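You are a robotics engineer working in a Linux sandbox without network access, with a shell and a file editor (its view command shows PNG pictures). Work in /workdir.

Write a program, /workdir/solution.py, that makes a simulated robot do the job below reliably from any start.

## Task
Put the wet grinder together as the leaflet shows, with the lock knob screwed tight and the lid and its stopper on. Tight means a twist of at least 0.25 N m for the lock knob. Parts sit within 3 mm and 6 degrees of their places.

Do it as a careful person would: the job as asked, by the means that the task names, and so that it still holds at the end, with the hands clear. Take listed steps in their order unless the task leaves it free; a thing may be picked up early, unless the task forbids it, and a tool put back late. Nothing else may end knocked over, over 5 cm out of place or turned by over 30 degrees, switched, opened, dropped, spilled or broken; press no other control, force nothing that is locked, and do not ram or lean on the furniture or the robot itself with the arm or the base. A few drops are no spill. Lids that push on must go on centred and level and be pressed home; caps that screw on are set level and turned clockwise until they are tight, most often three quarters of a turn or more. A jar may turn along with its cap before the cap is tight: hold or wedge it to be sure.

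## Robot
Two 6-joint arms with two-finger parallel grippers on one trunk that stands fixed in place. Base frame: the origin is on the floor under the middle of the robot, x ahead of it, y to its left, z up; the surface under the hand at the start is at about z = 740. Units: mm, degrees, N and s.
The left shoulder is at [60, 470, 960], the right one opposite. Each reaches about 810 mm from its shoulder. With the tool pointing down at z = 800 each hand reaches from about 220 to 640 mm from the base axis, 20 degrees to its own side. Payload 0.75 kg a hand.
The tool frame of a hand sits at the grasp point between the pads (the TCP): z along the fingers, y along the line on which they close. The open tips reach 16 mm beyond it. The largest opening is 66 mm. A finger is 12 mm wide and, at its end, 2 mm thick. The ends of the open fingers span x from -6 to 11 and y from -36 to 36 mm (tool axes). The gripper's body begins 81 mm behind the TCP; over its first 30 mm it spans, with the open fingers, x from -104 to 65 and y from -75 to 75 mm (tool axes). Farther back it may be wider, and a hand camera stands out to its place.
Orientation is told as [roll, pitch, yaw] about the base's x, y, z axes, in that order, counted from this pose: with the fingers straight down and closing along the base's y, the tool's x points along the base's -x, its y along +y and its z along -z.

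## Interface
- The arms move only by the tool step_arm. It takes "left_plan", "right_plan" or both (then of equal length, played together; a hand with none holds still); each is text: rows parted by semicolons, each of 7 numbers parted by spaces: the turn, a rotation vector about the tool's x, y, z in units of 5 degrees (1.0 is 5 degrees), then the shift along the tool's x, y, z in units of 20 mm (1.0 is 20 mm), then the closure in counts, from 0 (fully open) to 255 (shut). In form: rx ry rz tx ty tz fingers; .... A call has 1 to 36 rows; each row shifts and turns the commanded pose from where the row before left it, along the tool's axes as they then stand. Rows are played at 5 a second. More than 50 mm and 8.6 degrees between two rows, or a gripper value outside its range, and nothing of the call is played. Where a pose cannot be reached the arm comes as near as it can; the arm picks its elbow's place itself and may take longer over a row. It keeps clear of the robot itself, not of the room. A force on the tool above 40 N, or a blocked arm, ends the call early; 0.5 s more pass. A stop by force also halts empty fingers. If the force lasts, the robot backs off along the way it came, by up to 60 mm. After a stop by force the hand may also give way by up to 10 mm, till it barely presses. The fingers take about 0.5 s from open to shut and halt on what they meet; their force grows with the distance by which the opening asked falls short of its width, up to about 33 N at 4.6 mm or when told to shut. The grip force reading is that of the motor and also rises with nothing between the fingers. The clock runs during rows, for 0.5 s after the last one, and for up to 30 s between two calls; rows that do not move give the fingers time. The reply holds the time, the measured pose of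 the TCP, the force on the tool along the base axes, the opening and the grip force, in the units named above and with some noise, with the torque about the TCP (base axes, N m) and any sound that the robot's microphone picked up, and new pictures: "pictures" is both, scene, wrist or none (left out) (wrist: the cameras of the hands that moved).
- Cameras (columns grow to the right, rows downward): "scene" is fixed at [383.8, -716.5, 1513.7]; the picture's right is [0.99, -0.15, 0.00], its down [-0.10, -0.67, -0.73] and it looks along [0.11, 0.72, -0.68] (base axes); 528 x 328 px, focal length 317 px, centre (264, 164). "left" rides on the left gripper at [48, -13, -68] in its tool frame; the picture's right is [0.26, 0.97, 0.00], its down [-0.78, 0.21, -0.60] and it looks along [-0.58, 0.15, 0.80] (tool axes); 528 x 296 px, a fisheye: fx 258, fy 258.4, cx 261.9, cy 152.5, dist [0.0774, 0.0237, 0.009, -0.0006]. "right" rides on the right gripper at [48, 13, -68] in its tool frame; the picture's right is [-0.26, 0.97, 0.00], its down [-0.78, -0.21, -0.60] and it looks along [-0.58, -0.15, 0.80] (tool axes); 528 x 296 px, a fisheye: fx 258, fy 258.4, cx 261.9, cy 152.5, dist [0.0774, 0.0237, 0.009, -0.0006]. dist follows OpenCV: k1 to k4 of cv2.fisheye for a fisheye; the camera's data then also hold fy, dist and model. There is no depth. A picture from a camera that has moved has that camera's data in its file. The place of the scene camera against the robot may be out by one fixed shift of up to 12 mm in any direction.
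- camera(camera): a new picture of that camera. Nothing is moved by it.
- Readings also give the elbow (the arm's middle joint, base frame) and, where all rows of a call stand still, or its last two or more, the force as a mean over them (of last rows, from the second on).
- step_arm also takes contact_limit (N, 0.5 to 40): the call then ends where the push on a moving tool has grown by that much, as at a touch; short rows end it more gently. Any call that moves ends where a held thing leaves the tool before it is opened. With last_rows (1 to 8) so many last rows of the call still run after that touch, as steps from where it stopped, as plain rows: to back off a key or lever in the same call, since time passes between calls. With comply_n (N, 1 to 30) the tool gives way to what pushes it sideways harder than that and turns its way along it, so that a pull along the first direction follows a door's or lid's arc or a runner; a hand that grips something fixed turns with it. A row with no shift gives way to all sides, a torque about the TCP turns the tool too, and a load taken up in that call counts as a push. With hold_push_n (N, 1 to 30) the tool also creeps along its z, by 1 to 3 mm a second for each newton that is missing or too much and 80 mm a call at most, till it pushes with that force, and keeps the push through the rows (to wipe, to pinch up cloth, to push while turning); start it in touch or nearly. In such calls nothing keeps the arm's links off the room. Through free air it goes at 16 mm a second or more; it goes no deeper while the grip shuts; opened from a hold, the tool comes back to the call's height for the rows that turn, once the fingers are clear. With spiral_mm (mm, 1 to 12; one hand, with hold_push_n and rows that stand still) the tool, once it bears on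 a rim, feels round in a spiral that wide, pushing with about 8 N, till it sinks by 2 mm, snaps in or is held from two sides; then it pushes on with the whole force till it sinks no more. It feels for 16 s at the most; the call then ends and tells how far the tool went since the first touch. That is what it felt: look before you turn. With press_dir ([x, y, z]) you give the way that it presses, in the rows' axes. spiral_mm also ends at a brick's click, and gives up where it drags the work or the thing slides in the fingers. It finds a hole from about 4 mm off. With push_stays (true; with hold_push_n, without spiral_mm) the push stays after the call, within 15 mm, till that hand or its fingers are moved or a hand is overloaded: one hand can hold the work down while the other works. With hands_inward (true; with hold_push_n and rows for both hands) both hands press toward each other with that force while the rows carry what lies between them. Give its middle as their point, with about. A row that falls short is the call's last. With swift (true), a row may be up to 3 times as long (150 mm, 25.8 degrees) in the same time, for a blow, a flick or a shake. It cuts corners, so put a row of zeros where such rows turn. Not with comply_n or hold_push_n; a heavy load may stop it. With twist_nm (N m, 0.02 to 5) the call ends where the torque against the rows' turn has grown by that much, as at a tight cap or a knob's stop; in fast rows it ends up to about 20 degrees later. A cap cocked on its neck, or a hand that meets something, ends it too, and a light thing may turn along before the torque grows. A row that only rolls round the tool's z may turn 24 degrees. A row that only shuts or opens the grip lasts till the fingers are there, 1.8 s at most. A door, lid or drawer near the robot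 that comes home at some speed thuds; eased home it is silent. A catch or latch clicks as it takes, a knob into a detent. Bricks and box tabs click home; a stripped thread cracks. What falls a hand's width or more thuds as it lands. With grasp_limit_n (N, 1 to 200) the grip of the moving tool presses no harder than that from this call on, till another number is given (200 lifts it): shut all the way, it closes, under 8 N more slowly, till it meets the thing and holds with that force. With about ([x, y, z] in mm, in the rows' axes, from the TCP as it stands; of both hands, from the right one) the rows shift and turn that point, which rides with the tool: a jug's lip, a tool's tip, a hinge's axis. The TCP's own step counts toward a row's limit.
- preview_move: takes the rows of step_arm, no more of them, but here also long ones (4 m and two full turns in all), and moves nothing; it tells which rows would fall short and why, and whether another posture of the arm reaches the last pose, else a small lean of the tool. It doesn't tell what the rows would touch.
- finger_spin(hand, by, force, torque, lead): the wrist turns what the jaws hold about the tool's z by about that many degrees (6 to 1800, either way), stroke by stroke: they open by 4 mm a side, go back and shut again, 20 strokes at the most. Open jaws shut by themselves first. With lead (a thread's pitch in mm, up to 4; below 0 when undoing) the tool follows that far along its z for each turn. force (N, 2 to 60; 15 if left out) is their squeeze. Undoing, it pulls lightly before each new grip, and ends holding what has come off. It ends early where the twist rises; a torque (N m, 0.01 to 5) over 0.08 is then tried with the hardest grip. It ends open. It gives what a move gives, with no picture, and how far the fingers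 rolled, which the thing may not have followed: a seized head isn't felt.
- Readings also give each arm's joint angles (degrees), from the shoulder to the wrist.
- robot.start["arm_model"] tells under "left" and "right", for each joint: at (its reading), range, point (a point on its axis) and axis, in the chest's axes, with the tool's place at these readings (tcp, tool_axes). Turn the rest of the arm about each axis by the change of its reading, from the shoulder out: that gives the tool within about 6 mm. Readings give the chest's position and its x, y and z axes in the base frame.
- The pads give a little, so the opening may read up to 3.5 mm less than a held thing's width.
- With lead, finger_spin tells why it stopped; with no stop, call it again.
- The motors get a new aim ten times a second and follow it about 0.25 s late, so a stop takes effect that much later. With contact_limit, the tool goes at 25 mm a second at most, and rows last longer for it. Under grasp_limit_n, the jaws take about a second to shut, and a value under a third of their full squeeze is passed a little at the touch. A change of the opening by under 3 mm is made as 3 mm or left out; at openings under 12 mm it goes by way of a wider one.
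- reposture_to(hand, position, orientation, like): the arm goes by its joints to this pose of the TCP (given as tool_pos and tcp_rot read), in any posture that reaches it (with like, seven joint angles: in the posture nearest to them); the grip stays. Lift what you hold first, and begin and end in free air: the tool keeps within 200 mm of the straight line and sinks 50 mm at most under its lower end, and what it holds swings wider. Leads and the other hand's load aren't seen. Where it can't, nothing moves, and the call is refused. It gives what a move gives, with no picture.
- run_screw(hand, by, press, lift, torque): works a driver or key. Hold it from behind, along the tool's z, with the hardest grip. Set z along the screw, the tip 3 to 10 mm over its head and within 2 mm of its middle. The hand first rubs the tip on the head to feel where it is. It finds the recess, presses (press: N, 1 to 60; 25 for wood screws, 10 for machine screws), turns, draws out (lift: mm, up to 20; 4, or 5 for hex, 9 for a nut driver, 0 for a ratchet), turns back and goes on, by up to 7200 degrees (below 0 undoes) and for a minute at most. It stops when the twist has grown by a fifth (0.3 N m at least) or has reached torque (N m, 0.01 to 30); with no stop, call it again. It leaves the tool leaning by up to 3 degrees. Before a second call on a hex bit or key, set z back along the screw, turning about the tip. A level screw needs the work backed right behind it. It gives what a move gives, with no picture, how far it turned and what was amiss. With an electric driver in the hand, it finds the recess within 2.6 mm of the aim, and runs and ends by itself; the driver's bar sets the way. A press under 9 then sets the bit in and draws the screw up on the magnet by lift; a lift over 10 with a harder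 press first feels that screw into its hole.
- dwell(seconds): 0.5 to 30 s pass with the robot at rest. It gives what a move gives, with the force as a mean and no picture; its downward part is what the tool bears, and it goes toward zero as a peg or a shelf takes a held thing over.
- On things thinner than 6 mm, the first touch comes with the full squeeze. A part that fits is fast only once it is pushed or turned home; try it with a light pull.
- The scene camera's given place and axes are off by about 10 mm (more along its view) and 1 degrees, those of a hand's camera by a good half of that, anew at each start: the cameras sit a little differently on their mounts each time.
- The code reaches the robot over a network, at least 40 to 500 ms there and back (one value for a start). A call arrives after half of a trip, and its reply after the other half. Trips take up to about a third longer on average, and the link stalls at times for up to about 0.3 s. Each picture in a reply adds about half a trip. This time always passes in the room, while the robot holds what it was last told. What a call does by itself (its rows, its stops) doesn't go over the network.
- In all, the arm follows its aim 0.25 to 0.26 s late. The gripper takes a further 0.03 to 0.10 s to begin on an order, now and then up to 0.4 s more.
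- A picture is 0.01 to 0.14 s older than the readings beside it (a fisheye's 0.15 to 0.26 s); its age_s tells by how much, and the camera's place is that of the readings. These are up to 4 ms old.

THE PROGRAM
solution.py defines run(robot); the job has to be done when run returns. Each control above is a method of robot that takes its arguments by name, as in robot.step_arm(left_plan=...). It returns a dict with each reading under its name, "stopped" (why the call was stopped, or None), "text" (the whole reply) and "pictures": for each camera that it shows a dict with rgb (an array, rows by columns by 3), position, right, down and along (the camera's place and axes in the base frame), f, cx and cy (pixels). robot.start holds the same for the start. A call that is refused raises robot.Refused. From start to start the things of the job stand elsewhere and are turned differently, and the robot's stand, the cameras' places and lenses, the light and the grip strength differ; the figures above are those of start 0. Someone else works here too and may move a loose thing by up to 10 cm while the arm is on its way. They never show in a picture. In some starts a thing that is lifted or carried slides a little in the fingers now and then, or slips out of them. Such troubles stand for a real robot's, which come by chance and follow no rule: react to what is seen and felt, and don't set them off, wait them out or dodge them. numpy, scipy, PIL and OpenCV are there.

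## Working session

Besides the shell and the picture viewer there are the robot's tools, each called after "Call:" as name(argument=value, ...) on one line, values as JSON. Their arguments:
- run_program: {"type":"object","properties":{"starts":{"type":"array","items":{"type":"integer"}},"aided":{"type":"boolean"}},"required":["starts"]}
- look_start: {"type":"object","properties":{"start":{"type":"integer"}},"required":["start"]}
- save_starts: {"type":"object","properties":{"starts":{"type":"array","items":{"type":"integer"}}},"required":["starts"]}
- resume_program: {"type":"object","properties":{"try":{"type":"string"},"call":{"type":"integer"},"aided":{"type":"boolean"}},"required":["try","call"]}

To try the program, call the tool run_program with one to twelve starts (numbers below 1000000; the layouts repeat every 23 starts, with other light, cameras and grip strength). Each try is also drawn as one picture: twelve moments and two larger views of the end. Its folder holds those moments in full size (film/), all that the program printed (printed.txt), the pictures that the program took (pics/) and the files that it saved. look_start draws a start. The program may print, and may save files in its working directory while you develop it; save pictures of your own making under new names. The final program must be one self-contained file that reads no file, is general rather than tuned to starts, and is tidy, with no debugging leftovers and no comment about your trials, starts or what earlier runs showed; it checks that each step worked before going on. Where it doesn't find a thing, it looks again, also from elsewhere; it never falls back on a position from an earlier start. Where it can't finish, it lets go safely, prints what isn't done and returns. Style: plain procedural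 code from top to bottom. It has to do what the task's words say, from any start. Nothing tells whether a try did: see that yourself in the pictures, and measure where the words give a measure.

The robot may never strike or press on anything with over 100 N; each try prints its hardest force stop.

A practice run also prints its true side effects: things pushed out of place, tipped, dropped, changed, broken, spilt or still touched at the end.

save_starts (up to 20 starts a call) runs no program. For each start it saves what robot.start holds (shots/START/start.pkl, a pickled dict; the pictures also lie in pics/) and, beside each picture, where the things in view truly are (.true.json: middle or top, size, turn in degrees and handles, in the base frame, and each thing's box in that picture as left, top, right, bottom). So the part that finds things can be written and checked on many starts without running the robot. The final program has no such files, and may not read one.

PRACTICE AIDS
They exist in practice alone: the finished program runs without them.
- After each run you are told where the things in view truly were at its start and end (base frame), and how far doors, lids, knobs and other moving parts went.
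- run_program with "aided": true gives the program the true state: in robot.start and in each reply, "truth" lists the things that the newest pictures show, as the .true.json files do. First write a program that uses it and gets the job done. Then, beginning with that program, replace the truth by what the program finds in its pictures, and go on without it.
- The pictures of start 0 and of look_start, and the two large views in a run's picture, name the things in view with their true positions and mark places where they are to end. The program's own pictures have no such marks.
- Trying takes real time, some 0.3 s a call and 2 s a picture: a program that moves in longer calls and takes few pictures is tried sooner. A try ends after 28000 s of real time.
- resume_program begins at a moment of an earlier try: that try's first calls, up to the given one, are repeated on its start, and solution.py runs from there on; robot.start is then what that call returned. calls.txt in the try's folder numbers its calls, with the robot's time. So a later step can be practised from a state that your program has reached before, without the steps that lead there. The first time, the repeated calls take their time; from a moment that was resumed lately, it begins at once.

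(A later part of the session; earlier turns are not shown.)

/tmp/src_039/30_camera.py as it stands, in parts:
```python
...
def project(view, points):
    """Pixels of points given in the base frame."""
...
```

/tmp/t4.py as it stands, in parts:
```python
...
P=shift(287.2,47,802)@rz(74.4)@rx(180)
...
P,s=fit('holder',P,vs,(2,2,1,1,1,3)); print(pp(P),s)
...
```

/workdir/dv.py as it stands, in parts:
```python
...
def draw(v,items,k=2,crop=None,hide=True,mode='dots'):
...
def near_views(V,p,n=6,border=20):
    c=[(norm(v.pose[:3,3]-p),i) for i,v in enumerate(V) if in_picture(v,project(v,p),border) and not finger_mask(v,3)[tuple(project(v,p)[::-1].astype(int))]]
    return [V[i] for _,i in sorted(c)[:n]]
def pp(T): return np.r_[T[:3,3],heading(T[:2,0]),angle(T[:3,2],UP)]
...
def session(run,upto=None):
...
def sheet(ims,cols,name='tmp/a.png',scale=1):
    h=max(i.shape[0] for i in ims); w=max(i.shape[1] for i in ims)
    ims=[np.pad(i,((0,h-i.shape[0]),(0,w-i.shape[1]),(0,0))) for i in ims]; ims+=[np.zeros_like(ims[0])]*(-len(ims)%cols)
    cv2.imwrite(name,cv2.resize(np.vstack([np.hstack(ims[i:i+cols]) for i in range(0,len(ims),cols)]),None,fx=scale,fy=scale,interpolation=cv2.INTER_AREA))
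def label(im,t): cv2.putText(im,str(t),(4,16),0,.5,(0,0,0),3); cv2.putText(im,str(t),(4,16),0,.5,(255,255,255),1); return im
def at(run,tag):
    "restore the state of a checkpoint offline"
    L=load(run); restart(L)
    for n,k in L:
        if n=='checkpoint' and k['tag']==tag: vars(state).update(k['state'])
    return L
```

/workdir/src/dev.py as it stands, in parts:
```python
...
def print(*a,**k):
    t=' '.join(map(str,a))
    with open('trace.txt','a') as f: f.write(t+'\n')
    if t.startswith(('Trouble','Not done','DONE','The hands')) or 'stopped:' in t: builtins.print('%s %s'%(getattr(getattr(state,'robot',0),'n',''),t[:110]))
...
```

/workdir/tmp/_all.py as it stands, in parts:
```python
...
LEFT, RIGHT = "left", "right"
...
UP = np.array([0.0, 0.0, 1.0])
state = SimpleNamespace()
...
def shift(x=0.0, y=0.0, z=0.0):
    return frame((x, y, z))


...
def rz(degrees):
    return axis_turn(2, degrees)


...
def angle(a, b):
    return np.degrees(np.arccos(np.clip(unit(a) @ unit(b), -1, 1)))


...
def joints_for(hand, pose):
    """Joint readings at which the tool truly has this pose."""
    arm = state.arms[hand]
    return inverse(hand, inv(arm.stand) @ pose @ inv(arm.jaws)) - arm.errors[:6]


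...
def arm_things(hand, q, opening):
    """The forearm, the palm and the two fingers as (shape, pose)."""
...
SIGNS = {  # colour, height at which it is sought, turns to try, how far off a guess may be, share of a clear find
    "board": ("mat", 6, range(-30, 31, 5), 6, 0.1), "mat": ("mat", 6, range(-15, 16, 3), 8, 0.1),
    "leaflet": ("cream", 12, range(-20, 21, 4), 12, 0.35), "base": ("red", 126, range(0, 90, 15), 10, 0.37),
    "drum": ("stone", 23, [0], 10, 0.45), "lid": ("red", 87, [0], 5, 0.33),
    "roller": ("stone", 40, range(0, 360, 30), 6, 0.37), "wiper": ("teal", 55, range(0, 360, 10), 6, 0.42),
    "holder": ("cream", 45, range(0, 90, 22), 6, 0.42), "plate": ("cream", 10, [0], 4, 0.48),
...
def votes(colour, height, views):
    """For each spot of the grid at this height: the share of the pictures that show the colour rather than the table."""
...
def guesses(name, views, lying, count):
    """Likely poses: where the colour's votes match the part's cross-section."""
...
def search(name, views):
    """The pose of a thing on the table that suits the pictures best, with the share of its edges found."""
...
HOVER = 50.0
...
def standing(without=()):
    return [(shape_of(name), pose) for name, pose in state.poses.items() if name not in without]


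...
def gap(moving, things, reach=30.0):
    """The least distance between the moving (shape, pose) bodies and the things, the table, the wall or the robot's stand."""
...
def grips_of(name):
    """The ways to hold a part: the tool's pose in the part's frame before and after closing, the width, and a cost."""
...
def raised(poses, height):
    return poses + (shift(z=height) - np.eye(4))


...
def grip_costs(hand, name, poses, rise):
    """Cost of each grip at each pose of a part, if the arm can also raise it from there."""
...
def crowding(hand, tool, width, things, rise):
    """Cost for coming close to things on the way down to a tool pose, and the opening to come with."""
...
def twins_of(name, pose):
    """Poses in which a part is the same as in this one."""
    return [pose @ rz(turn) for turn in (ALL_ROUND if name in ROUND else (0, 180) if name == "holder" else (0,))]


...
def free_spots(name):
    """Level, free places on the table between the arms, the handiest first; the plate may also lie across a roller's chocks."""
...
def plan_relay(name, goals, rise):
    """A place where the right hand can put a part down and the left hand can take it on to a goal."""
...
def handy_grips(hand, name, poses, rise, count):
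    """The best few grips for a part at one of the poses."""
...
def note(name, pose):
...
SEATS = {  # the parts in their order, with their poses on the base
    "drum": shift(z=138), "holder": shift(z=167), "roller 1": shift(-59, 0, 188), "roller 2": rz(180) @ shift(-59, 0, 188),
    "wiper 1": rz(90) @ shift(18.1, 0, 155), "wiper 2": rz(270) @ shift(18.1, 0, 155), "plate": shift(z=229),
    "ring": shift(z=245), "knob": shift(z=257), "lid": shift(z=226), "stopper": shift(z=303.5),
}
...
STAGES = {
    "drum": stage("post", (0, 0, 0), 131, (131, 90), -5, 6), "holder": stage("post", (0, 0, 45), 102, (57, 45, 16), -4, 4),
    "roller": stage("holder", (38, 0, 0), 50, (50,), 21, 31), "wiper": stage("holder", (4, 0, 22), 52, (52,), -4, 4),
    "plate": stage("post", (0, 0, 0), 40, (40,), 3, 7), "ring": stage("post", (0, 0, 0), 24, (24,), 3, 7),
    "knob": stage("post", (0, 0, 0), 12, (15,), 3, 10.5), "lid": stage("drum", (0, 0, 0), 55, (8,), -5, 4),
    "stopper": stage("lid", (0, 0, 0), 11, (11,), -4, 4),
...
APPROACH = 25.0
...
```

View /workdir/runs/042_start206/film.png

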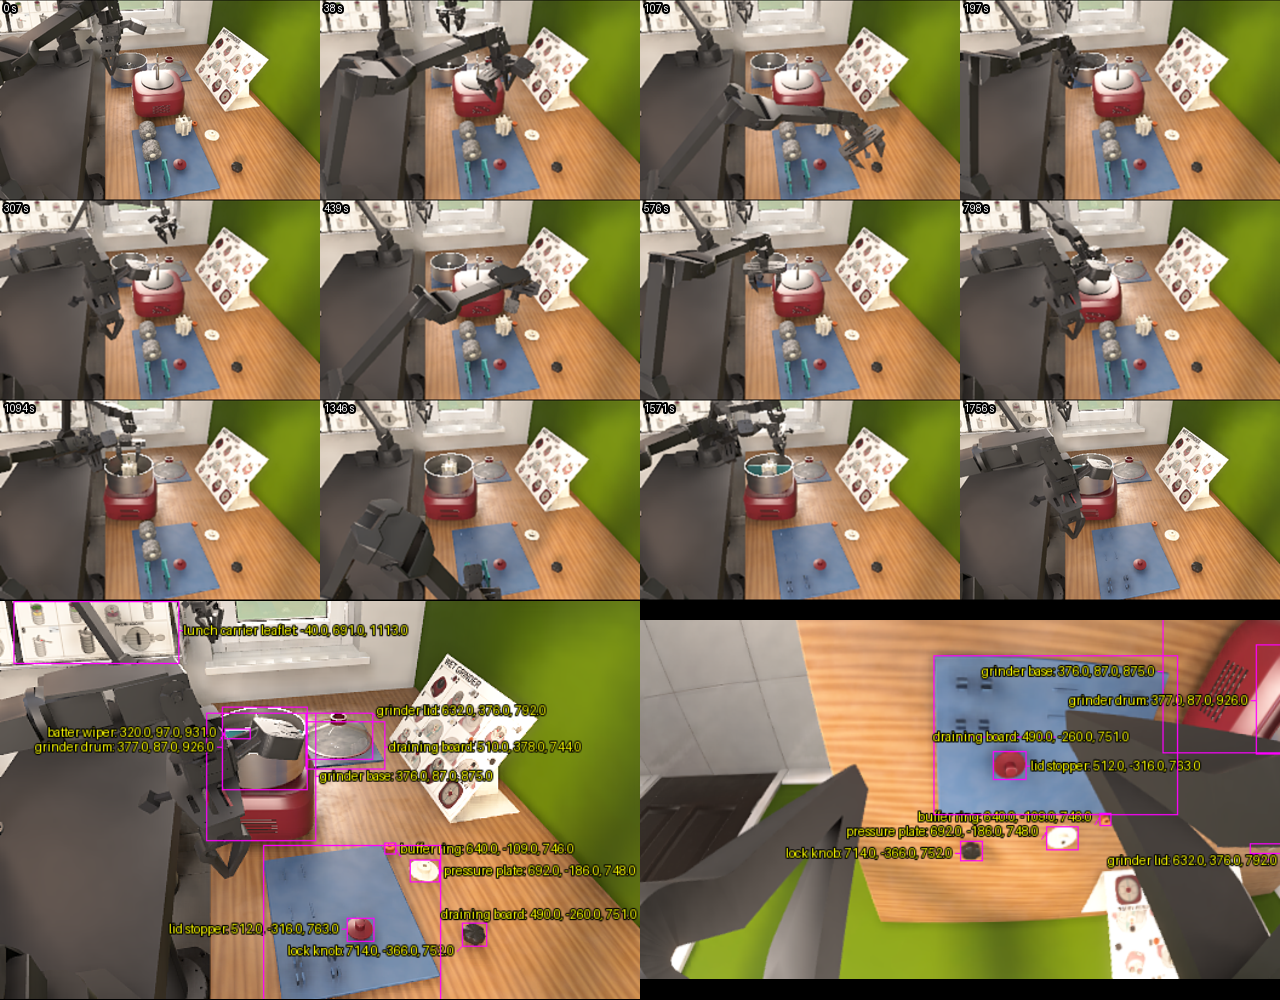

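```bash
cd /workdir && export OMP_NUM_THREADS=1 && cat src/30_camera.py src/40_fitting.py | cut -c1-170; cat > /tmp/a.py <<'EOF'
exec(open('/workdir/dv.py').read())
ims=[]
for run,name,p in (('042_start205','ring',(570,-330,740)),('042_start206','knob',(714,-366,740))):
    L,V=session(run,'stock'); P=state.poses[name]; 
    for v in near_views([v for v in V if v.n<30],np.array(p),3)+near_views([v for v in V if 30<v.n<200],np.array(p),2):
        ims.append(label(draw(v,[(name,P)],5,250),v.n))
        print(name,v.n,v.rgb[tuple(project(v,P[:3,3]+(9,0,12 if name=='ring' else 24))[::-1].round().astype(int))],v.rgb[tuple(project(v,P[:3,3]+(0,-40,0))[::-1].round().astype(int))],state.arms[v.hand].tint)
sheet(ims,5)
EOF
python3 /tmp/a.py
```

```text
# ---------------------------------------------------------------- cameras

def make_view(hand, picture):
    """A hand camera's picture with the joint angles at which it was taken."""
    q = state.arms[hand].q
    view = SimpleNamespace(hand=hand, q=q, pose=true_camera(hand, q), rgb=picture["rgb"],
                           focal=np.array([picture["f"], picture["fy"]]), dist=np.array(picture["dist"]),
                           centre=np.array([picture["cx"], picture["cy"]]),
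                           hands={h: (arm.q, arm.opening) for h, arm in state.arms.items()},
                           held={h: (name, grasp.copy()) for h, (name, grasp) in state.held.items()})
    view.clear = np.pad(~finger_mask(view, 3)[1:-1, 1:-1], 1).astype(np.float32)
    return view


def project(view, points):
    """Pixels of points given in the base frame."""
    p = (np.asarray(points, float) - view.pose[:3, 3]) @ view.pose[:3, :3]
    r = norm(p[..., :2]) + 1e-9
    t = np.arctan2(r, p[..., 2])
    bent = t * np.polyval(np.r_[view.dist[::-1], 1.0], np.minimum(t * t, 2.0))
    return p[..., :2] * (bent / r)[..., None] * view.focal + view.centre


def camera_rays(view, pixels):
    """Unit rays in the camera's own frame."""
    p = (np.asarray(pixels, float) - view.centre) / view.focal
    r = norm(p) + 1e-9
    t = np.linspace(0, 1.4, 300)
    t = np.interp(r, t * np.polyval(np.r_[view.dist[::-1], 1.0], t * t), t)
    return np.concatenate([p * (np.sin(t) / r)[..., None], np.cos(t)[..., None]], -1)


def rays(view, pixels):
    return camera_rays(view, pixels) @ view.pose[:3, :3].T


def in_picture(view, pixels, border=2.0):
    height, width = view.rgb.shape[:2]
    return ((pixels >= border) & (pixels <= np.array([width, height]) - 1 - border)).all(-1)


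def sample(image, pixels):
    """Interpolated picture values at any array of pixels."""
    flat = np.asarray(pixels, np.float32).reshape(-1, 2)
    padded = np.zeros((len(flat) // 1024 * 1024 + 1024, 2), np.float32)
    padded[:len(flat)] = flat
    values = cv2.remap(image, padded.reshape(-1, 1024, 2), None, cv2.INTER_LINEAR, borderMode=cv2.BORDER_REPLICATE)
    return values.reshape((-1,) + image.shape[2:])[:len(flat)].reshape(np.shape(pixels)[:-1] + image.shape[2:])


def finger_mask(view, margin):
    """True where the camera's own fingers may cover the picture."""
    mask = np.zeros(view.rgb.shape[:2], np.uint8)
    tool = view.pose @ inv(lens(view.hand))
    for pose in finger_poses(tool, view.hands[view.hand][1]):
        corners = apply(pose, block_corners(FINGER))
        cuts = [np.linspace(a, b, 10) for a, b in zip(corners, corners[1:])]
        cuts = project(view, np.concatenate(cuts))
        for a, b in zip(cuts, cuts[1:]):
            cv2.fillConvexPoly(mask, cv2.convexHull(np.r_[a, b].round().astype(np.int32)), 1)
    return cv2.dilate(mask, cv2.getStructuringElement(cv2.MORPH_ELLIPSE, (2 * margin + 1,) * 2)) > 0


# ---------------------------------------------------------------- colours

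def hues(hand, rgb):
    """Red and blue against green as logarithms, without the camera's cast, and the brightness."""
    rgb = np.asarray(rgb, np.float32) + 6
    tint = state.arms[hand].tint
    return np.log(rgb[..., 0] / rgb[..., 1]) - tint[0], np.log(rgb[..., 2] / rgb[..., 1]) - tint[1], rgb.max(-1) - 6


def balance_colours(views):
    """Takes each camera's cast from the commonest hue of the table's wood."""
    spots = np.stack(np.meshgrid(np.arange(280, 780, 8), np.arange(-700, 700, 8), TABLE), -1).reshape(-1, 3)
    for hand in HANDS:
        seen = [(view, project(view, spots)) for view in views if view.hand == hand]
        rgb = np.concatenate([sample(view.rgb, pixels[sample(view.clear, pixels) > 0.9]) for view, pixels in seen])
        off = np.transpose(hues(hand, rgb[is_wood(rgb) & (rgb[:, 0] < 240)])[:2]) - (0.33, -0.47)
        cast = np.zeros(2)
        for width in np.geomspace(0.15, 0.06, 12):
            cast = np.average(off, 0, np.exp(-0.5 * (norm(off - cast) / width) ** 2) + 1e-12)
        state.arms[hand].tint = state.arms[hand].tint + cast


def between(value, low, high, soft):
    return np.clip(np.minimum(value - low, high - value) / soft + 0.5, 0, 1)


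def likeness(colour, hand, rgb):
    """From 0 to 1: how well pixels suit a named colour."""
    red, blue, light = hues(hand, rgb)
    if colour == "red":
        return between(red + 1.2 * np.minimum(blue, 0), 0.32, 9, 0.2) * between(blue, -0.3, 0.7, 0.15)
    if colour == "orange":
        glare = 0.6 * between(light, 250, 999, 6) * between(blue, -9, -0.33, 0.1)
        return np.maximum(glare, between(red - 0.5 * blue, 0.78, 9, 0.15) * between(blue, -9, -0.4, 0.2) * between(light, 90, 999, 30))
    if colour == "teal":
        return between(red, -9, -0.35, 0.2) * between(blue, -0.45, 0.12, 0.1)
    if colour == "mat":
        return between(blue - red, 0.22, 9, 0.12) * between(blue, 0.08, 9, 0.06)
    if colour == "wood":
        return between(red, 0.1, 0.62, 0.06) * between(blue, -0.9, -0.17, 0.08) * between(light, 45, 250, 10)
    plain = between(red, -0.1, 0.19, 0.08) * between(blue, -0.33, 0.08, 0.08)
    if colour == "cream":
        return plain * between(light, 110, 999, 50)
    if colour == "black":
        gloss = np.clip(70 - light, 0, 40) / 80
        return between(light, -99, 120, 60) * between(red, -0.35, 0.3 + gloss, 0.15) * between(blue, -0.45 - gloss, 0.3, 0.15)
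    return plain


# ---------------------------------------------------------------- fitting shapes to pictures

def surroundings(view, without=()):
    """What may hide things in a picture: the parts, the fingers and the other arm."""
    poses = dict(state.poses)
    poses.update({name: true_tool(hand, view.hands[hand][0]) @ grasp for hand, (name, grasp) in view.held.items()})
    things = [(shape_of(name), pose) for name, pose in poses.items() if name not in without]
    for hand, (q, opening) in view.hands.items():
        if hand != view.hand or "jaws" not in without:
            things += arm_things(hand, q, opening)[2 if hand == view.hand else 0:]
    return things


def unhidden(things, points, eye):
    """Which points have a free line of sight to the eye."""
    way, length = unit(eye - points), norm(eye - points)
    gone, free, active = np.full(len(points), 1.5), np.ones(len(points), bool), np.arange(len(points))
    middle, spread = points.mean(0), norm(points - points.mean(0)).max()
    line = np.linspace(middle, eye, 12)
    things = [(s, pose) for s, pose in things if norm(line - apply(pose, s.middle)).min() < s.radius + spread + 20]
    while len(active):
        away = distance(things, points[active] + way[active] * gone[active, None], 60.0)
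        free[active[away < -0.3]] = False
        gone[active] += np.maximum(away, 0.8 + 0.04 * gone[active])
        active = active[free[active] & (gone[active] < length[active] - 10)]
    return free


def visible_edges(shape, pose, view, things):
    """Points on the outlines and creases that a picture shows, with the way outward from each in the picture."""
    eye = view.pose[:3, 3]
    facing = (shape.normals * (apply(inv(pose), eye) - shape.points)[:, None]).sum(-1) > 0
    outline = facing[:, 0] != facing[:, 1]
    index = np.flatnonzero((outline | (facing[:, 0] & shape.sharp)) & (shape.colours != "clear"))
    index = index[in_picture(view, project(view, apply(pose, shape.points[index])), 4)]
    if len(index):
        index = index[unhidden(things + [(shape, pose)], apply(pose, shape.points[index] + 0.3 * shape.normals[index].sum(1)), eye)]
    points = apply(pose, shape.points[index])
    pixels = project(view, points)
    along = (project(view, points + 0.1 * shape.steps[index] @ pose[:3, :3].T) - pixels) * 10
    across = unit(along) @ [[0, -1], [1, 0]]
    bulge = project(view, points + 0.1 * shape.normals[index].sum(1) @ pose[:3, :3].T) - pixels
    across *= np.where((bulge * across).sum(1) < 0, -1, 1)[:, None]
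    return SimpleNamespace(points=points, pixels=pixels, across=across, outline=outline[index], colours=shape.colours[index],
                           weights=np.minimum(norm(along), 5) / 5 * np.where(outline[index], 1, 0.6))


def edge_peaks(view, edges, offsets):
    """How strongly the picture shows an edge of the right colour at each offset across each point."""
    along = edges.across @ [[0, -1], [1, 0]]
    places = edges.pixels[:, None] + edges.across[:, None] * offsets[:, None]
    image = view.rgb.astype(np.float32)
    rgb = np.mean([sample(image, places + k * along[:, None]) for k in (-2, -1, 0, 1, 2)], 0)
    change = np.roll(rgb, -2, 1) - np.roll(rgb, 2, 1)
    grey = change.mean(-1)
    slope = np.hypot(grey * np.where(edges.colours == "stone", 0.12, 1)[:, None], 1.2 * norm(change - grey[..., None]))
    peaks = (slope > np.roll(slope, 1, 1)) & (slope >= np.roll(slope, -1, 1)) & in_picture(view, places)
    peaks[:, :4] = peaks[:, -4:] = False
    rival = cv2.dilate(slope.astype(np.float32), np.ones((1, 11), np.uint8))
    strength = peaks * slope ** 2 / (slope ** 2 + 100) * slope / (rival + 1e-6)
    for colour in set(edges.colours) - {"any"}:
        rows = edges.colours == colour
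        suits = likeness(colour, view.hand, rgb[rows])
        inner, outer = np.roll(suits, 4, 1), np.roll(suits, -4, 1)
        strength[rows] *= 0.1 + 0.9 * np.where(edges.outline[rows, None], inner * (1 - 0.5 * outer), np.minimum(inner, outer))
    return strength.astype(np.float32)


def spread_peaks(peaks, width):
    """Gives each peak a bell of this width in samples."""
    reach = int(2.5 * width) + 1
    padded = np.pad(peaks, ((0, 0), (reach, reach)))
    return np.max([padded[:, reach + k:reach + k + peaks.shape[1]] * np.float32(np.exp(-0.5 * (k / width) ** 2))
                   for k in range(-reach, reach + 1)], 0)


def nudge(pose, centre, change):
    """Shifts a pose and turns it about a point, both along the outer axes."""
    return frame(centre) @ twist(change) @ frame(-centre) @ pose


def fit(name, pose, views, spread, carrier=None, rounds=3, pivot=None):
    """Fits a part's pose to pictures, starting within about spread (3 shifts, 3 turns) of it.

    With a carrier, the pose is taken in that hand's tool frame. Returns the pose and the share of its edges found.
    """
    shape, spread = shape_of(name), np.array(spread, float) + 1e-6
    frames = [true_tool(carrier, view.hands[carrier][0]) if carrier else np.eye(4) for view in views]
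    things = [surroundings(view, [name]) for view in views]
    random, total, share = np.random.default_rng(0), np.zeros(6), 0.0
    for stage in range(rounds):
        search = spread * (1, 0.35, 0.1, 0.1)[stage]
        centre = apply(pose, shape.middle if pivot is None else pivot)
        slopes, found = [], []
        for view, outer, others in zip(views, frames, things):
            edges = visible_edges(shape, outer @ pose, view, others)
            if len(edges.points) > 3:
                moved = [apply(outer @ nudge(np.eye(4), centre, step) @ inv(outer), edges.points) for step in np.eye(6) * 0.01]
                slopes.append(((project(view, np.array(moved)) - edges.pixels) * edges.across).sum(-1).T * 100)
                found.append((view, edges))
        if not found:
            return pose, 0.0
        slopes, weights = np.concatenate(slopes), np.concatenate([edges.weights for _, edges in found])
        reach = int(np.clip(2.2 * np.percentile(norm(slopes * search), 80) + 5, 6, 45))
        offsets = np.arange(-reach, reach + 0.1, 0.5)
        peaks = np.concatenate([edge_peaks(view, edges, offsets) for view, edges in found])
        rows, change = np.arange(len(peaks)), np.zeros(6)
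        few = rows[::len(rows) // 500 + 1]
        for scale, count in ((1, 1500), (0.4, 400), (0.15, 300))[min(stage, 2):]:
            bells = spread_peaks(peaks[few], max(2.0, 0.7 * scale * np.median(norm(slopes * spread))))
            tries = change + np.r_[np.zeros((1, 6)), random.normal(size=(count, 6))] * spread * scale
            columns = (2 * (tries @ slopes[few].T + reach) + 0.5).clip(0, len(offsets) - 1).astype(int)
            score = bells[np.arange(len(few)), columns] @ weights[few] / weights[few].sum()
            change = tries[np.argmax(score - 0.004 * (((total + tries) / spread) ** 2).sum(1))]
        for width in (1.5, 1.2, 1.0, 0.8, 0.8, 0.8):
            pull = peaks * np.exp(-0.5 * ((offsets - (slopes @ change)[:, None]) / width) ** 2)
            target = pull @ offsets / (pull.sum(1) + 1e-9)
            weighted = slopes.T * weights * pull.max(1) * 0.3
            change = np.linalg.solve(weighted @ slopes + np.diag(spread ** -2), weighted @ target - total / spread ** 2)
        pose, total = nudge(pose, centre, change), total + change
        share = float(pull.max(1) @ weights / (weights.sum() + 3))
    return pose, share


ring 14 [255 203 149] [52 50 43] [-0.01 -0.03]
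ring 20 [247 186 124] [244 195 135] [-0.01 -0.03]
ring 18 [255 193 128] [255 207 138] [-0.01 -0.03]
ring 162 [234 152  84] [224 162  93] [-0.01 -0.03]
ring 165 [242 163 101] [238 174 106] [-0.01 -0.03]
knob 14 [87 81 64] [255 204 118] [0.   0.08]
knob 12 [88 80 60] [255 216 126] [0.   0.08]
knob 10 [89 79 61] [254 215 124] [0.   0.08]
knob 37 [84 75 60] [253 205 119] [0.   0.08]
knob 34 [93 85 73] [255 206 135] [0.   0.08]
```

View /workdir/tmp/a.png

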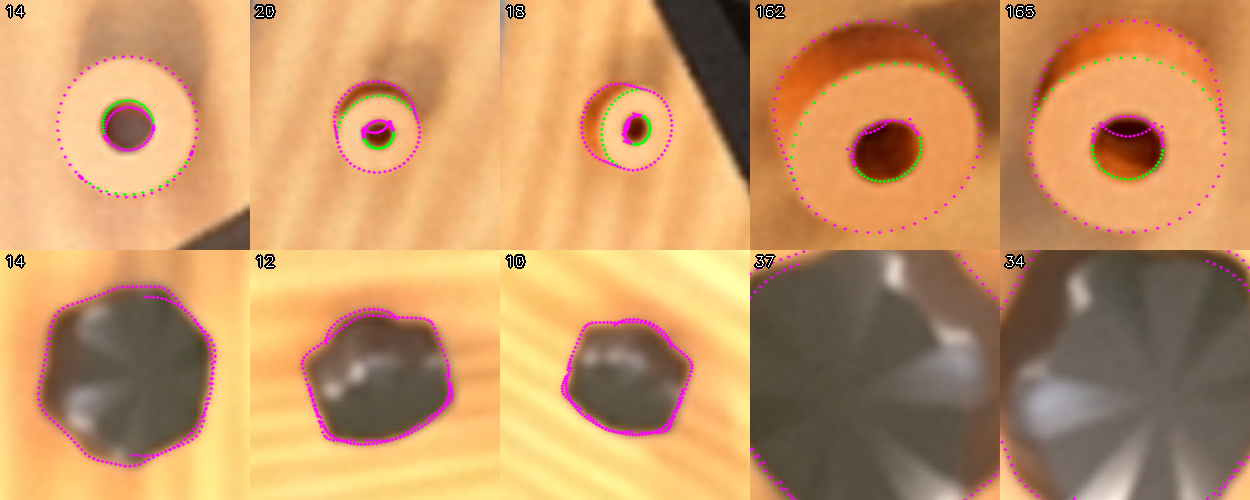

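```bash
cd /workdir && export OMP_NUM_THREADS=1 && cat > /tmp/a.py <<'EOF'
exec(open('/workdir/dv.py').read())
L=at('042_start206','wiper 2 on'); B=state.poses['base']; print(state.table_edge)
for x,y,yaw in ((377,88,80),(377,88,90),(377,110,80),(377,135,80),(395,95,80),(400,110,80),(400,125,80),(420,120,80),(410,105,45)):
    note('base',shift(x,y,740)@rz(yaw)); out=''
    for n in ('plate','ring','knob'):
        low=max(STAGES[n].low,0); goals=raised(np.array(twins_of(n,state.poses['base']@SEATS[n])),low)
        p=plan_relay(n,goals,STAGES[n].clear+APPROACH-low); out+=' %s %s'%(n,p and '%.0f@%.0f,%.0f'%(p.total,*p.give.goal[:2,3]))
    print(x,y,yaw,'far %.0f'%np.hypot(x-60,y-470),out,flush=True)
EOF
cat > /tmp/b.py <<'EOF'
exec(open('/workdir/dv.py').read())
L=at('042_start205','trouble 459'); print(state.table_edge,{k:pp(v)[:3].round().tolist() for k,v in state.poses.items()})
L,V=session('042_start205','trouble 359'); vs=[v for v in V if v.n<30]; state.lost={}; state.poses.pop('ring',None)
for h in (11,7,3,1):
    SIGNS['ring']=('orange',h,[0],4,.45); t=votes('orange',h,vs); print(h,[p[0][:2,3] for p in guesses('ring',vs,np.eye(4),3)],pp(search('ring',vs)[0]),search('ring',vs)[1])
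EOF
python3 /tmp/a.py > /tmp/o1.txt 2>&1 & python3 /tmp/b.py; wait; cat /tmp/o1.txt
```

```text
164.0 {'board': [393.0, -256.0, 738.0], 'racks': [393.0, -256.0, 738.0], 'mat': [430.0, 337.0, 740.0], 'leaflet': [225.0, 278.0, 741.0], 'leaflet 2': [288.0, 88.0, 740.0], 'leaflet 3': [163.0, 468.0, 742.0], 'base': [410.0, 57.0, 740.0], 'post': [410.0, 57.0, 740.0], 'lid': [598.0, 355.0, 748.0], 'roller 1': [321.0, -247.0, 782.0], 'roller 2': [321.0, -142.0, 782.0], 'wiper 1': [353.0, -325.0, 747.0], 'wiper 2': [293.0, -326.0, 747.0], 'holder': [467.0, -609.0, 768.0], 'plate': [376.0, -619.0, 753.0], 'stopper': [407.0, -283.0, 748.0], 'knob': [436.0, -398.0, 748.0], 'ring': [436.0, -399.0, 748.0]}
11 [array([ 440., -400.]), array([ 168., -140.]), array([ 420., -284.])] [ 440.57 -399.39  748.01   -0.      0.  ] 0.04796791744554325
7 [array([ 440., -400.]), array([ 164., -140.]), array([ 416., -284.])] [ 440.57 -399.39  748.01   -0.      0.  ] 0.04796791744554325
3 [array([ 572., -324.]), array([ 164., -460.]), array([ 160., -144.])] [ 572.88 -323.89  740.09    0.      0.01] 0.21540908705732661
1 [array([ 576., -324.]), array([ 416., -280.]), array([ 160., -460.])] [ 572.94 -323.9   740.06   -0.      0.01] 0.2160315280487137
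236.0
377 88 80 far 496  plate None ring 7@289,-128 knob 11@271,-86
377 88 90 far 496  plate None ring 9@305,-134 knob 12@287,-122
377 110 80 far 480  plate None ring 8@289,-86 knob 6@263,-68
377 135 80 far 461  plate None ring 5@289,-74 knob 5@287,-56
395 95 80 far 503  plate None ring 7@289,-110 knob 8@263,-74
400 110 80 far 495  plate None ring 6@281,-80 knob 7@271,-62
400 125 80 far 484  plate None ring 5@289,-68 knob 6@271,-62
420 120 80 far 502  plate None ring 6@281,-62 knob 6@279,-44
410 105 45 far 506  plate None ring 6@281,-80 knob 7@279,-50
```

```bash
cd /workdir && export OMP_NUM_THREADS=1 && cat > /tmp/a.py <<'EOF'
exec(open('/workdir/dv.py').read())
L=at('042_start206','wiper 2 on'); print({k:pp(v).round().tolist() for k,v in state.poses.items() if k[:4] in('leaf','plat','ring','knob','stop','boar')})
P=state.poses['plate']; print(len(handy_grips(RIGHT,'plate',[P],HOVER,50)),len(free_spots('plate')))
c=grip_costs(RIGHT,'plate',[P],HOVER)[0]; G=grips_of('plate'); print(np.isfinite(c).sum())
for g in np.argsort(c)[:6]:
    T=P@G[g].tool; A=arm_things(RIGHT,joints_for(RIGHT,T),42); print(c[g].round(1),angle(T[:3,2],-UP).round(),crowding(RIGHT,T,28,standing(['plate']),HOVER),[round(gap([b],[]),1) for b in A],[round(gap([b],standing(['plate'])),1) for b in A])
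EOF
python3 /tmp/a.py
```

```text
{'board': [492.0, -259.0, 739.0, 0.0, 0.0], 'leaflet': [809.0, 163.0, 743.0, 2.0, 0.0], 'leaflet 2': [815.0, -37.0, 743.0, 2.0, 0.0], 'leaflet 3': [803.0, 362.0, 742.0, 2.0, 0.0], 'plate': [691.0, -185.0, 748.0, 40.0, 177.0], 'stopper': [513.0, -315.0, 748.0, 0.0, 0.0], 'knob': [715.0, -364.0, 740.0, 13.0, 0.0], 'ring': [640.0, -107.0, 741.0, 0.0, 0.0]}
6 19
7
6.7 33.0 (np.float64(0.002548315058410242), 52) [np.float64(30.0), np.float64(30.0), np.float64(2.2), np.float64(1.0)] [np.float64(30.0), np.float64(30.0), np.float64(2.2), np.float64(1.0)]
7.5 33.0 (np.float64(0.0), 52) [np.float64(30.0), np.float64(30.0), np.float64(1.7), np.float64(1.4)] [np.float64(30.0), np.float64(30.0), np.float64(1.7), np.float64(1.4)]
7.5 47.0 (np.float64(2.2853407563810273), 52) [np.float64(30.0), np.float64(15.0), np.float64(2.5), np.float64(0.7)] [np.float64(30.0), np.float64(8.5), np.float64(2.5), np.float64(0.7)]
7.6 48.0 (np.float64(2.640625), 52) [np.float64(30.0), np.float64(14.1), np.float64(1.8), np.float64(1.4)] [np.float64(30.0), np.float64(7.5), np.float64(1.8), np.float64(1.4)]
8.1 33.0 (np.float64(0.0), 52) [np.float64(30.0), np.float64(30.0), np.float64(4.3), np.float64(4.7)] [np.float64(30.0), np.float64(23.0), np.float64(4.3), np.float64(4.7)]
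8.7 32.0 (np.float64(0.0), 52) [np.float64(30.0), np.float64(30.0), np.float64(3.6), np.float64(5.3)] [np.float64(30.0), np.float64(25.0), np.float64(3.6), np.float64(5.3)]
```

```bash
cd /workdir && ls && wc -l src/*.py && cat src/45_finding.py
```

```text
build.sh
cal.py
dv.py
errfit.py
final.sh
geo.py
kba.py
lg.sh
lib0.py
mk.py
pics
runs
sfm.py
shots
solution.py
src
start0
t_cal.py
tmp
tools.py
   183 src/10_kinematics.py
   274 src/20_motion.py
   206 src/25_shapes.py
    63 src/30_camera.py
   138 src/35_calibration.py
   173 src/40_fitting.py
   165 src/45_finding.py
   287 src/50_planning.py
   135 src/55_travel.py
   123 src/60_survey.py
   218 src/65_handling.py
   146 src/70_fitting_parts.py
   194 src/80_job.py
    67 src/dev.py
  2372 total
# ---------------------------------------------------------------- finding things

STEP = 4.0
GRID = np.stack(np.meshgrid(np.arange(120, 900, STEP), np.arange(-620, 760, STEP), indexing="ij"), -1)
SIGNS = {  # colour, height at which it is sought, turns to try, how far off a guess may be, share of a clear find
    "board": ("mat", 6, range(-30, 31, 5), 6, 0.1), "mat": ("mat", 6, range(-15, 16, 3), 8, 0.1),
    "leaflet": ("cream", 12, range(-20, 21, 4), 12, 0.35), "base": ("red", 126, range(0, 90, 15), 10, 0.37),
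    "drum": ("stone", 23, [0], 10, 0.45), "lid": ("red", 87, [0], 5, 0.33),
    "roller": ("stone", 40, range(0, 360, 30), 6, 0.37), "wiper": ("teal", 55, range(0, 360, 10), 6, 0.42),
    "holder": ("cream", 45, range(0, 90, 22), 6, 0.42), "plate": ("cream", 10, [0], 4, 0.48),
    "stopper": ("red", 19, [0], 4, 0.45), "knob": ("black", 19, range(0, 60, 20), 4, 0.45),
    "ring": ("orange", 11, [0], 4, 0.45),
}
LYING = {  # how parts may lie that have fallen over
    "roller": [ry(-90), ry(54)], "holder": [ry(90), ry(90) @ rz(45)], "ring": [ry(90)], "stopper": [ry(134)],
    "knob": [ry(44) @ rz(30), rx(180)], "plate": [rx(180)],
    "wiper": [rx(side * tilt) for tilt in (88, 65, 42) for side in (1, -1)],
}
LOOK_ALIKE = {  # turns that hardly change a part's looks
    "roller": [rz(180)], "wiper": [shift(78) @ rz(180)], "holder": [rz(90), shift(z=62) @ rx(180), shift(z=62) @ rx(180) @ rz(90)],
    "knob": [shift(z=24) @ rx(180)], "plate": [shift(z=16) @ rx(180)],
}


def toppled(pose):
    return angle(pose[:3, 2], UP) > 25


def support(points):
    """Height of the table or of the mat under each point."""
    height = np.full(len(points), TABLE)
    for name in ("board", "mat"):
        if name in state.poses:
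            local = apply(inv(state.poses[name]), points)[:, :2]
            height[(np.abs(local) < shape_of(name).points[:, :2].max(0)).all(1)] = MAT
    return height


def set_down(name, pose):
    """The pose shifted up or down till the part rests on the table or a mat."""
    skin = apply(pose, shape_of(name).skin)
    return shift(z=(support(skin) - skin[:, 2]).max()) @ pose


def votes(colour, height, views):
    """For each spot of the grid at this height: the share of the pictures that show the colour rather than the table."""
    points = np.dstack([GRID, np.full(GRID.shape[:2], TABLE + height)]).astype(np.float32)
    yes, seen = np.zeros(GRID.shape[:2], np.float32), np.zeros(GRID.shape[:2], np.float32)
    for view in views:
        smooth, pixels = cv2.GaussianBlur(view.rgb, (0, 0), 0.8), project(view, points)
        suits = likeness(colour, view.hand, smooth)
        if colour == "stone":
            grain = np.abs(np.log((view.rgb[..., 1] + 20.0) / (cv2.GaussianBlur(view.rgb[..., 1], (0, 0), 2) + 20.0)))
            suits = suits * between(cv2.medianBlur(grain.astype(np.float32), 5), 0.035, 9, 0.03)
        against = sum(likeness(other, view.hand, smooth) for other in ("wood", "mat") if other != colour)
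        weight = sample(view.clear, pixels) * np.minimum(1, 300 / norm(points - view.pose[:3, 3])) ** 2
        yes += weight * sample((suits - 0.5 * against).astype(np.float32), pixels)
        seen += weight
    return yes / (seen + 0.3)


def guesses(name, views, lying, count):
    """Likely poses: where the colour's votes match the part's cross-section."""
    colour, height, turns = SIGNS[kind_of(name)][:3]
    shape = shape_of(name)
    lying = shift(z=-apply(lying, shape.skin)[:, 2].min()) @ lying
    top = apply(lying, shape.skin)[:, 2].max()
    if toppled(lying):
        height, turns = 4 + top / 2, range(0, 360, 20)
    tally = votes(colour, height, views)
    others = standing((name, "board", "racks", "mat"))
    spots = np.c_[GRID.reshape(-1, 2), np.full(GRID.size // 2, TABLE + height)]
    tally[(distance(others, spots).reshape(tally.shape) < 2) & (tally > 0)] = 0
    tally[GRID[..., 0] < state.table_edge] = -0.3
    if colour == "mat":
        tally[(GRID[..., 1] > 100) != (name == "mat")] = -0.3
    elif "leaflet" in state.poses:
        tally[apply(inv(state.poses["leaflet"]), spots)[:, 0].reshape(tally.shape) > -10] *= 0.3
    half = int((shape.radius + norm(shape.middle[:2]) + 20) / STEP)
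    offsets = (np.stack(np.mgrid[-half:half + 1, -half:half + 1], -1) * STEP).reshape(-1, 2)
    scores = []
    for turn in turns:
        away = np.min([local_distance(shape, apply(inv(rz(turn) @ lying), np.c_[offsets, np.full(len(offsets), z)]))
                       for z in (height - 8, height - 4, height)], 0).reshape(2 * half + 1, -1)
        platter = (norm(offsets).reshape(away.shape) < 78) & (name == "base")
        inside, halo = (away < 2) & ~platter, (away > 8) & (away < 20) | platter
        scores.append(cv2.filter2D(tally, -1, inside / inside.sum() - 0.8 * halo / halo.sum(), borderType=cv2.BORDER_REPLICATE))
    scores, places = np.array(scores), []
    while len(places) < count and scores.max() > 0.08:
        gap = norm(GRID - GRID.reshape(-1, 2)[scores.max(0).argmax()])
        nearby = np.where(gap < 1.6 * norm(shape.middle[:2]) + 12, scores, -1)
        places.append([])
        while len(places[-1]) < 4 and nearby.max() > 0.5 * scores.max():
            k, i, j = np.unravel_index(nearby.argmax(), nearby.shape)
            places[-1].append(shift(*GRID[i, j], TABLE) @ rz(turns[k]) @ lying)
            nearby[np.abs(wrap(np.array(turns) - turns[k])) < 18] = -1
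        scores[:, gap < 0.8 * shape.radius] = 0
    return places


def best_views(name, pose, views, count):
    """The nearest pictures that show a good part of a thing."""
    points = apply(pose, shape_of(name).skin[::9])
    worth = [sample(view.clear, project(view, points)).mean() / (norm(points - view.pose[:3, 3]).mean() + 50) for view in views]
    return [views[k] for k in np.argsort(worth)[::-1][:count] if worth[k] > 0]


def restings(name, pose):
    """The ways a part may rest at a place: level, or leaning on a mat's edge."""
    if name in ("board", "mat", "leaflet", "base"):
        return [pose]
    skin = apply(pose, shape_of(name).skin)
    raised = support(skin) > TABLE
    if raised.all() or not raised.any() or kind_of(name) in ("drum", "lid", "wiper"):
        return [set_down(name, pose)]
    uphill = rz(heading(skin[raised].mean(0) - skin[~raised].mean(0)))
    steepest = min(45, 1000 / shape_of(name).radius)
    return [set_down(name, nudge(pose, skin.mean(0), np.r_[0, 0, 0, -tilt * uphill[:3, 1]])) for tilt in np.linspace(0, steepest, 4)]


def looseness(name, pose, reach):
    """How far a fit may go from a guess at a resting part."""
    radius = shape_of(name).radius
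    if toppled(pose):
        return (reach, reach, 0.7 * reach) + (min(2 * reach, 600 / radius),) * 3
    edge = np.ptp(support(apply(pose, shape_of(name).skin))) > 0 and name not in ("board", "mat", "base")
    edge = edge or angle(pose[:3, 2], UP) > 5
    tilt = min(1.5 * reach, 300 / radius) if edge else 0.4
    spin = 0 if len(SIGNS[kind_of(name)][2]) == 1 else min(2 * reach, 500 / radius)
    return reach, reach, 2 if edge else 0.7, tilt, tilt, spin


def search(name, views):
    """The pose of a thing on the table that suits the pictures best, with the share of its edges found."""
    reach, clear = SIGNS[kind_of(name)][3:]
    best = (np.eye(4), 0.0)
    for widening, lying in product((1, 2), [np.eye(4)] + LYING.get(kind_of(name), [])):
        for place in guesses(name, views, lying, 2 if toppled(lying) else 3) if best[1] < clear else []:
            if best[1] < clear:
                near = best_views(name, place[0], views, 5)
                results = [fit(name, pose, near, looseness(name, pose, widening * reach), rounds=2)
                           for guess in place for pose in restings(name, guess)]
                pose, share = max(results, key=lambda result: result[1])
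                if share > 0.6 * best[1]:
                    best = max(best, refine(name, pose, best_views(name, pose, views, 9), reach / 2), key=lambda result: result[1])
    return best


def refine(name, pose, views, reach):
    """Fits a resting part again, also turned in the ways that look nearly the same."""
    pose, share = fit(name, pose, views, looseness(name, pose, reach))
    if name == "holder" and share < SIGNS[name][4]:
        pose = max((fit(name, pose @ rz(turn), views[:5], looseness(name, pose, 5)) for turn in (0, 22, 45, 68)), key=lambda result: result[1])[0]
    if kind_of(name) not in LOOK_ALIKE:
        return pose, share
    twins = [pose] + [pose @ turn for turn in LOOK_ALIKE[kind_of(name)] if name in state.lost or not toppled(turn)]
    return max((fit(name, twin, views, looseness(name, pose, 1.5), rounds=2) for twin in twins), key=lambda result: result[1])


def table_edge(views):
    """How far ahead the table begins: where the wood's share rises most."""
    wood = np.mean(votes("wood", 0, views)[:50] > 0.2, 1)
    return GRID[np.argmax(wood[4:] - wood[:-4]) + 2, 0, 0]
```

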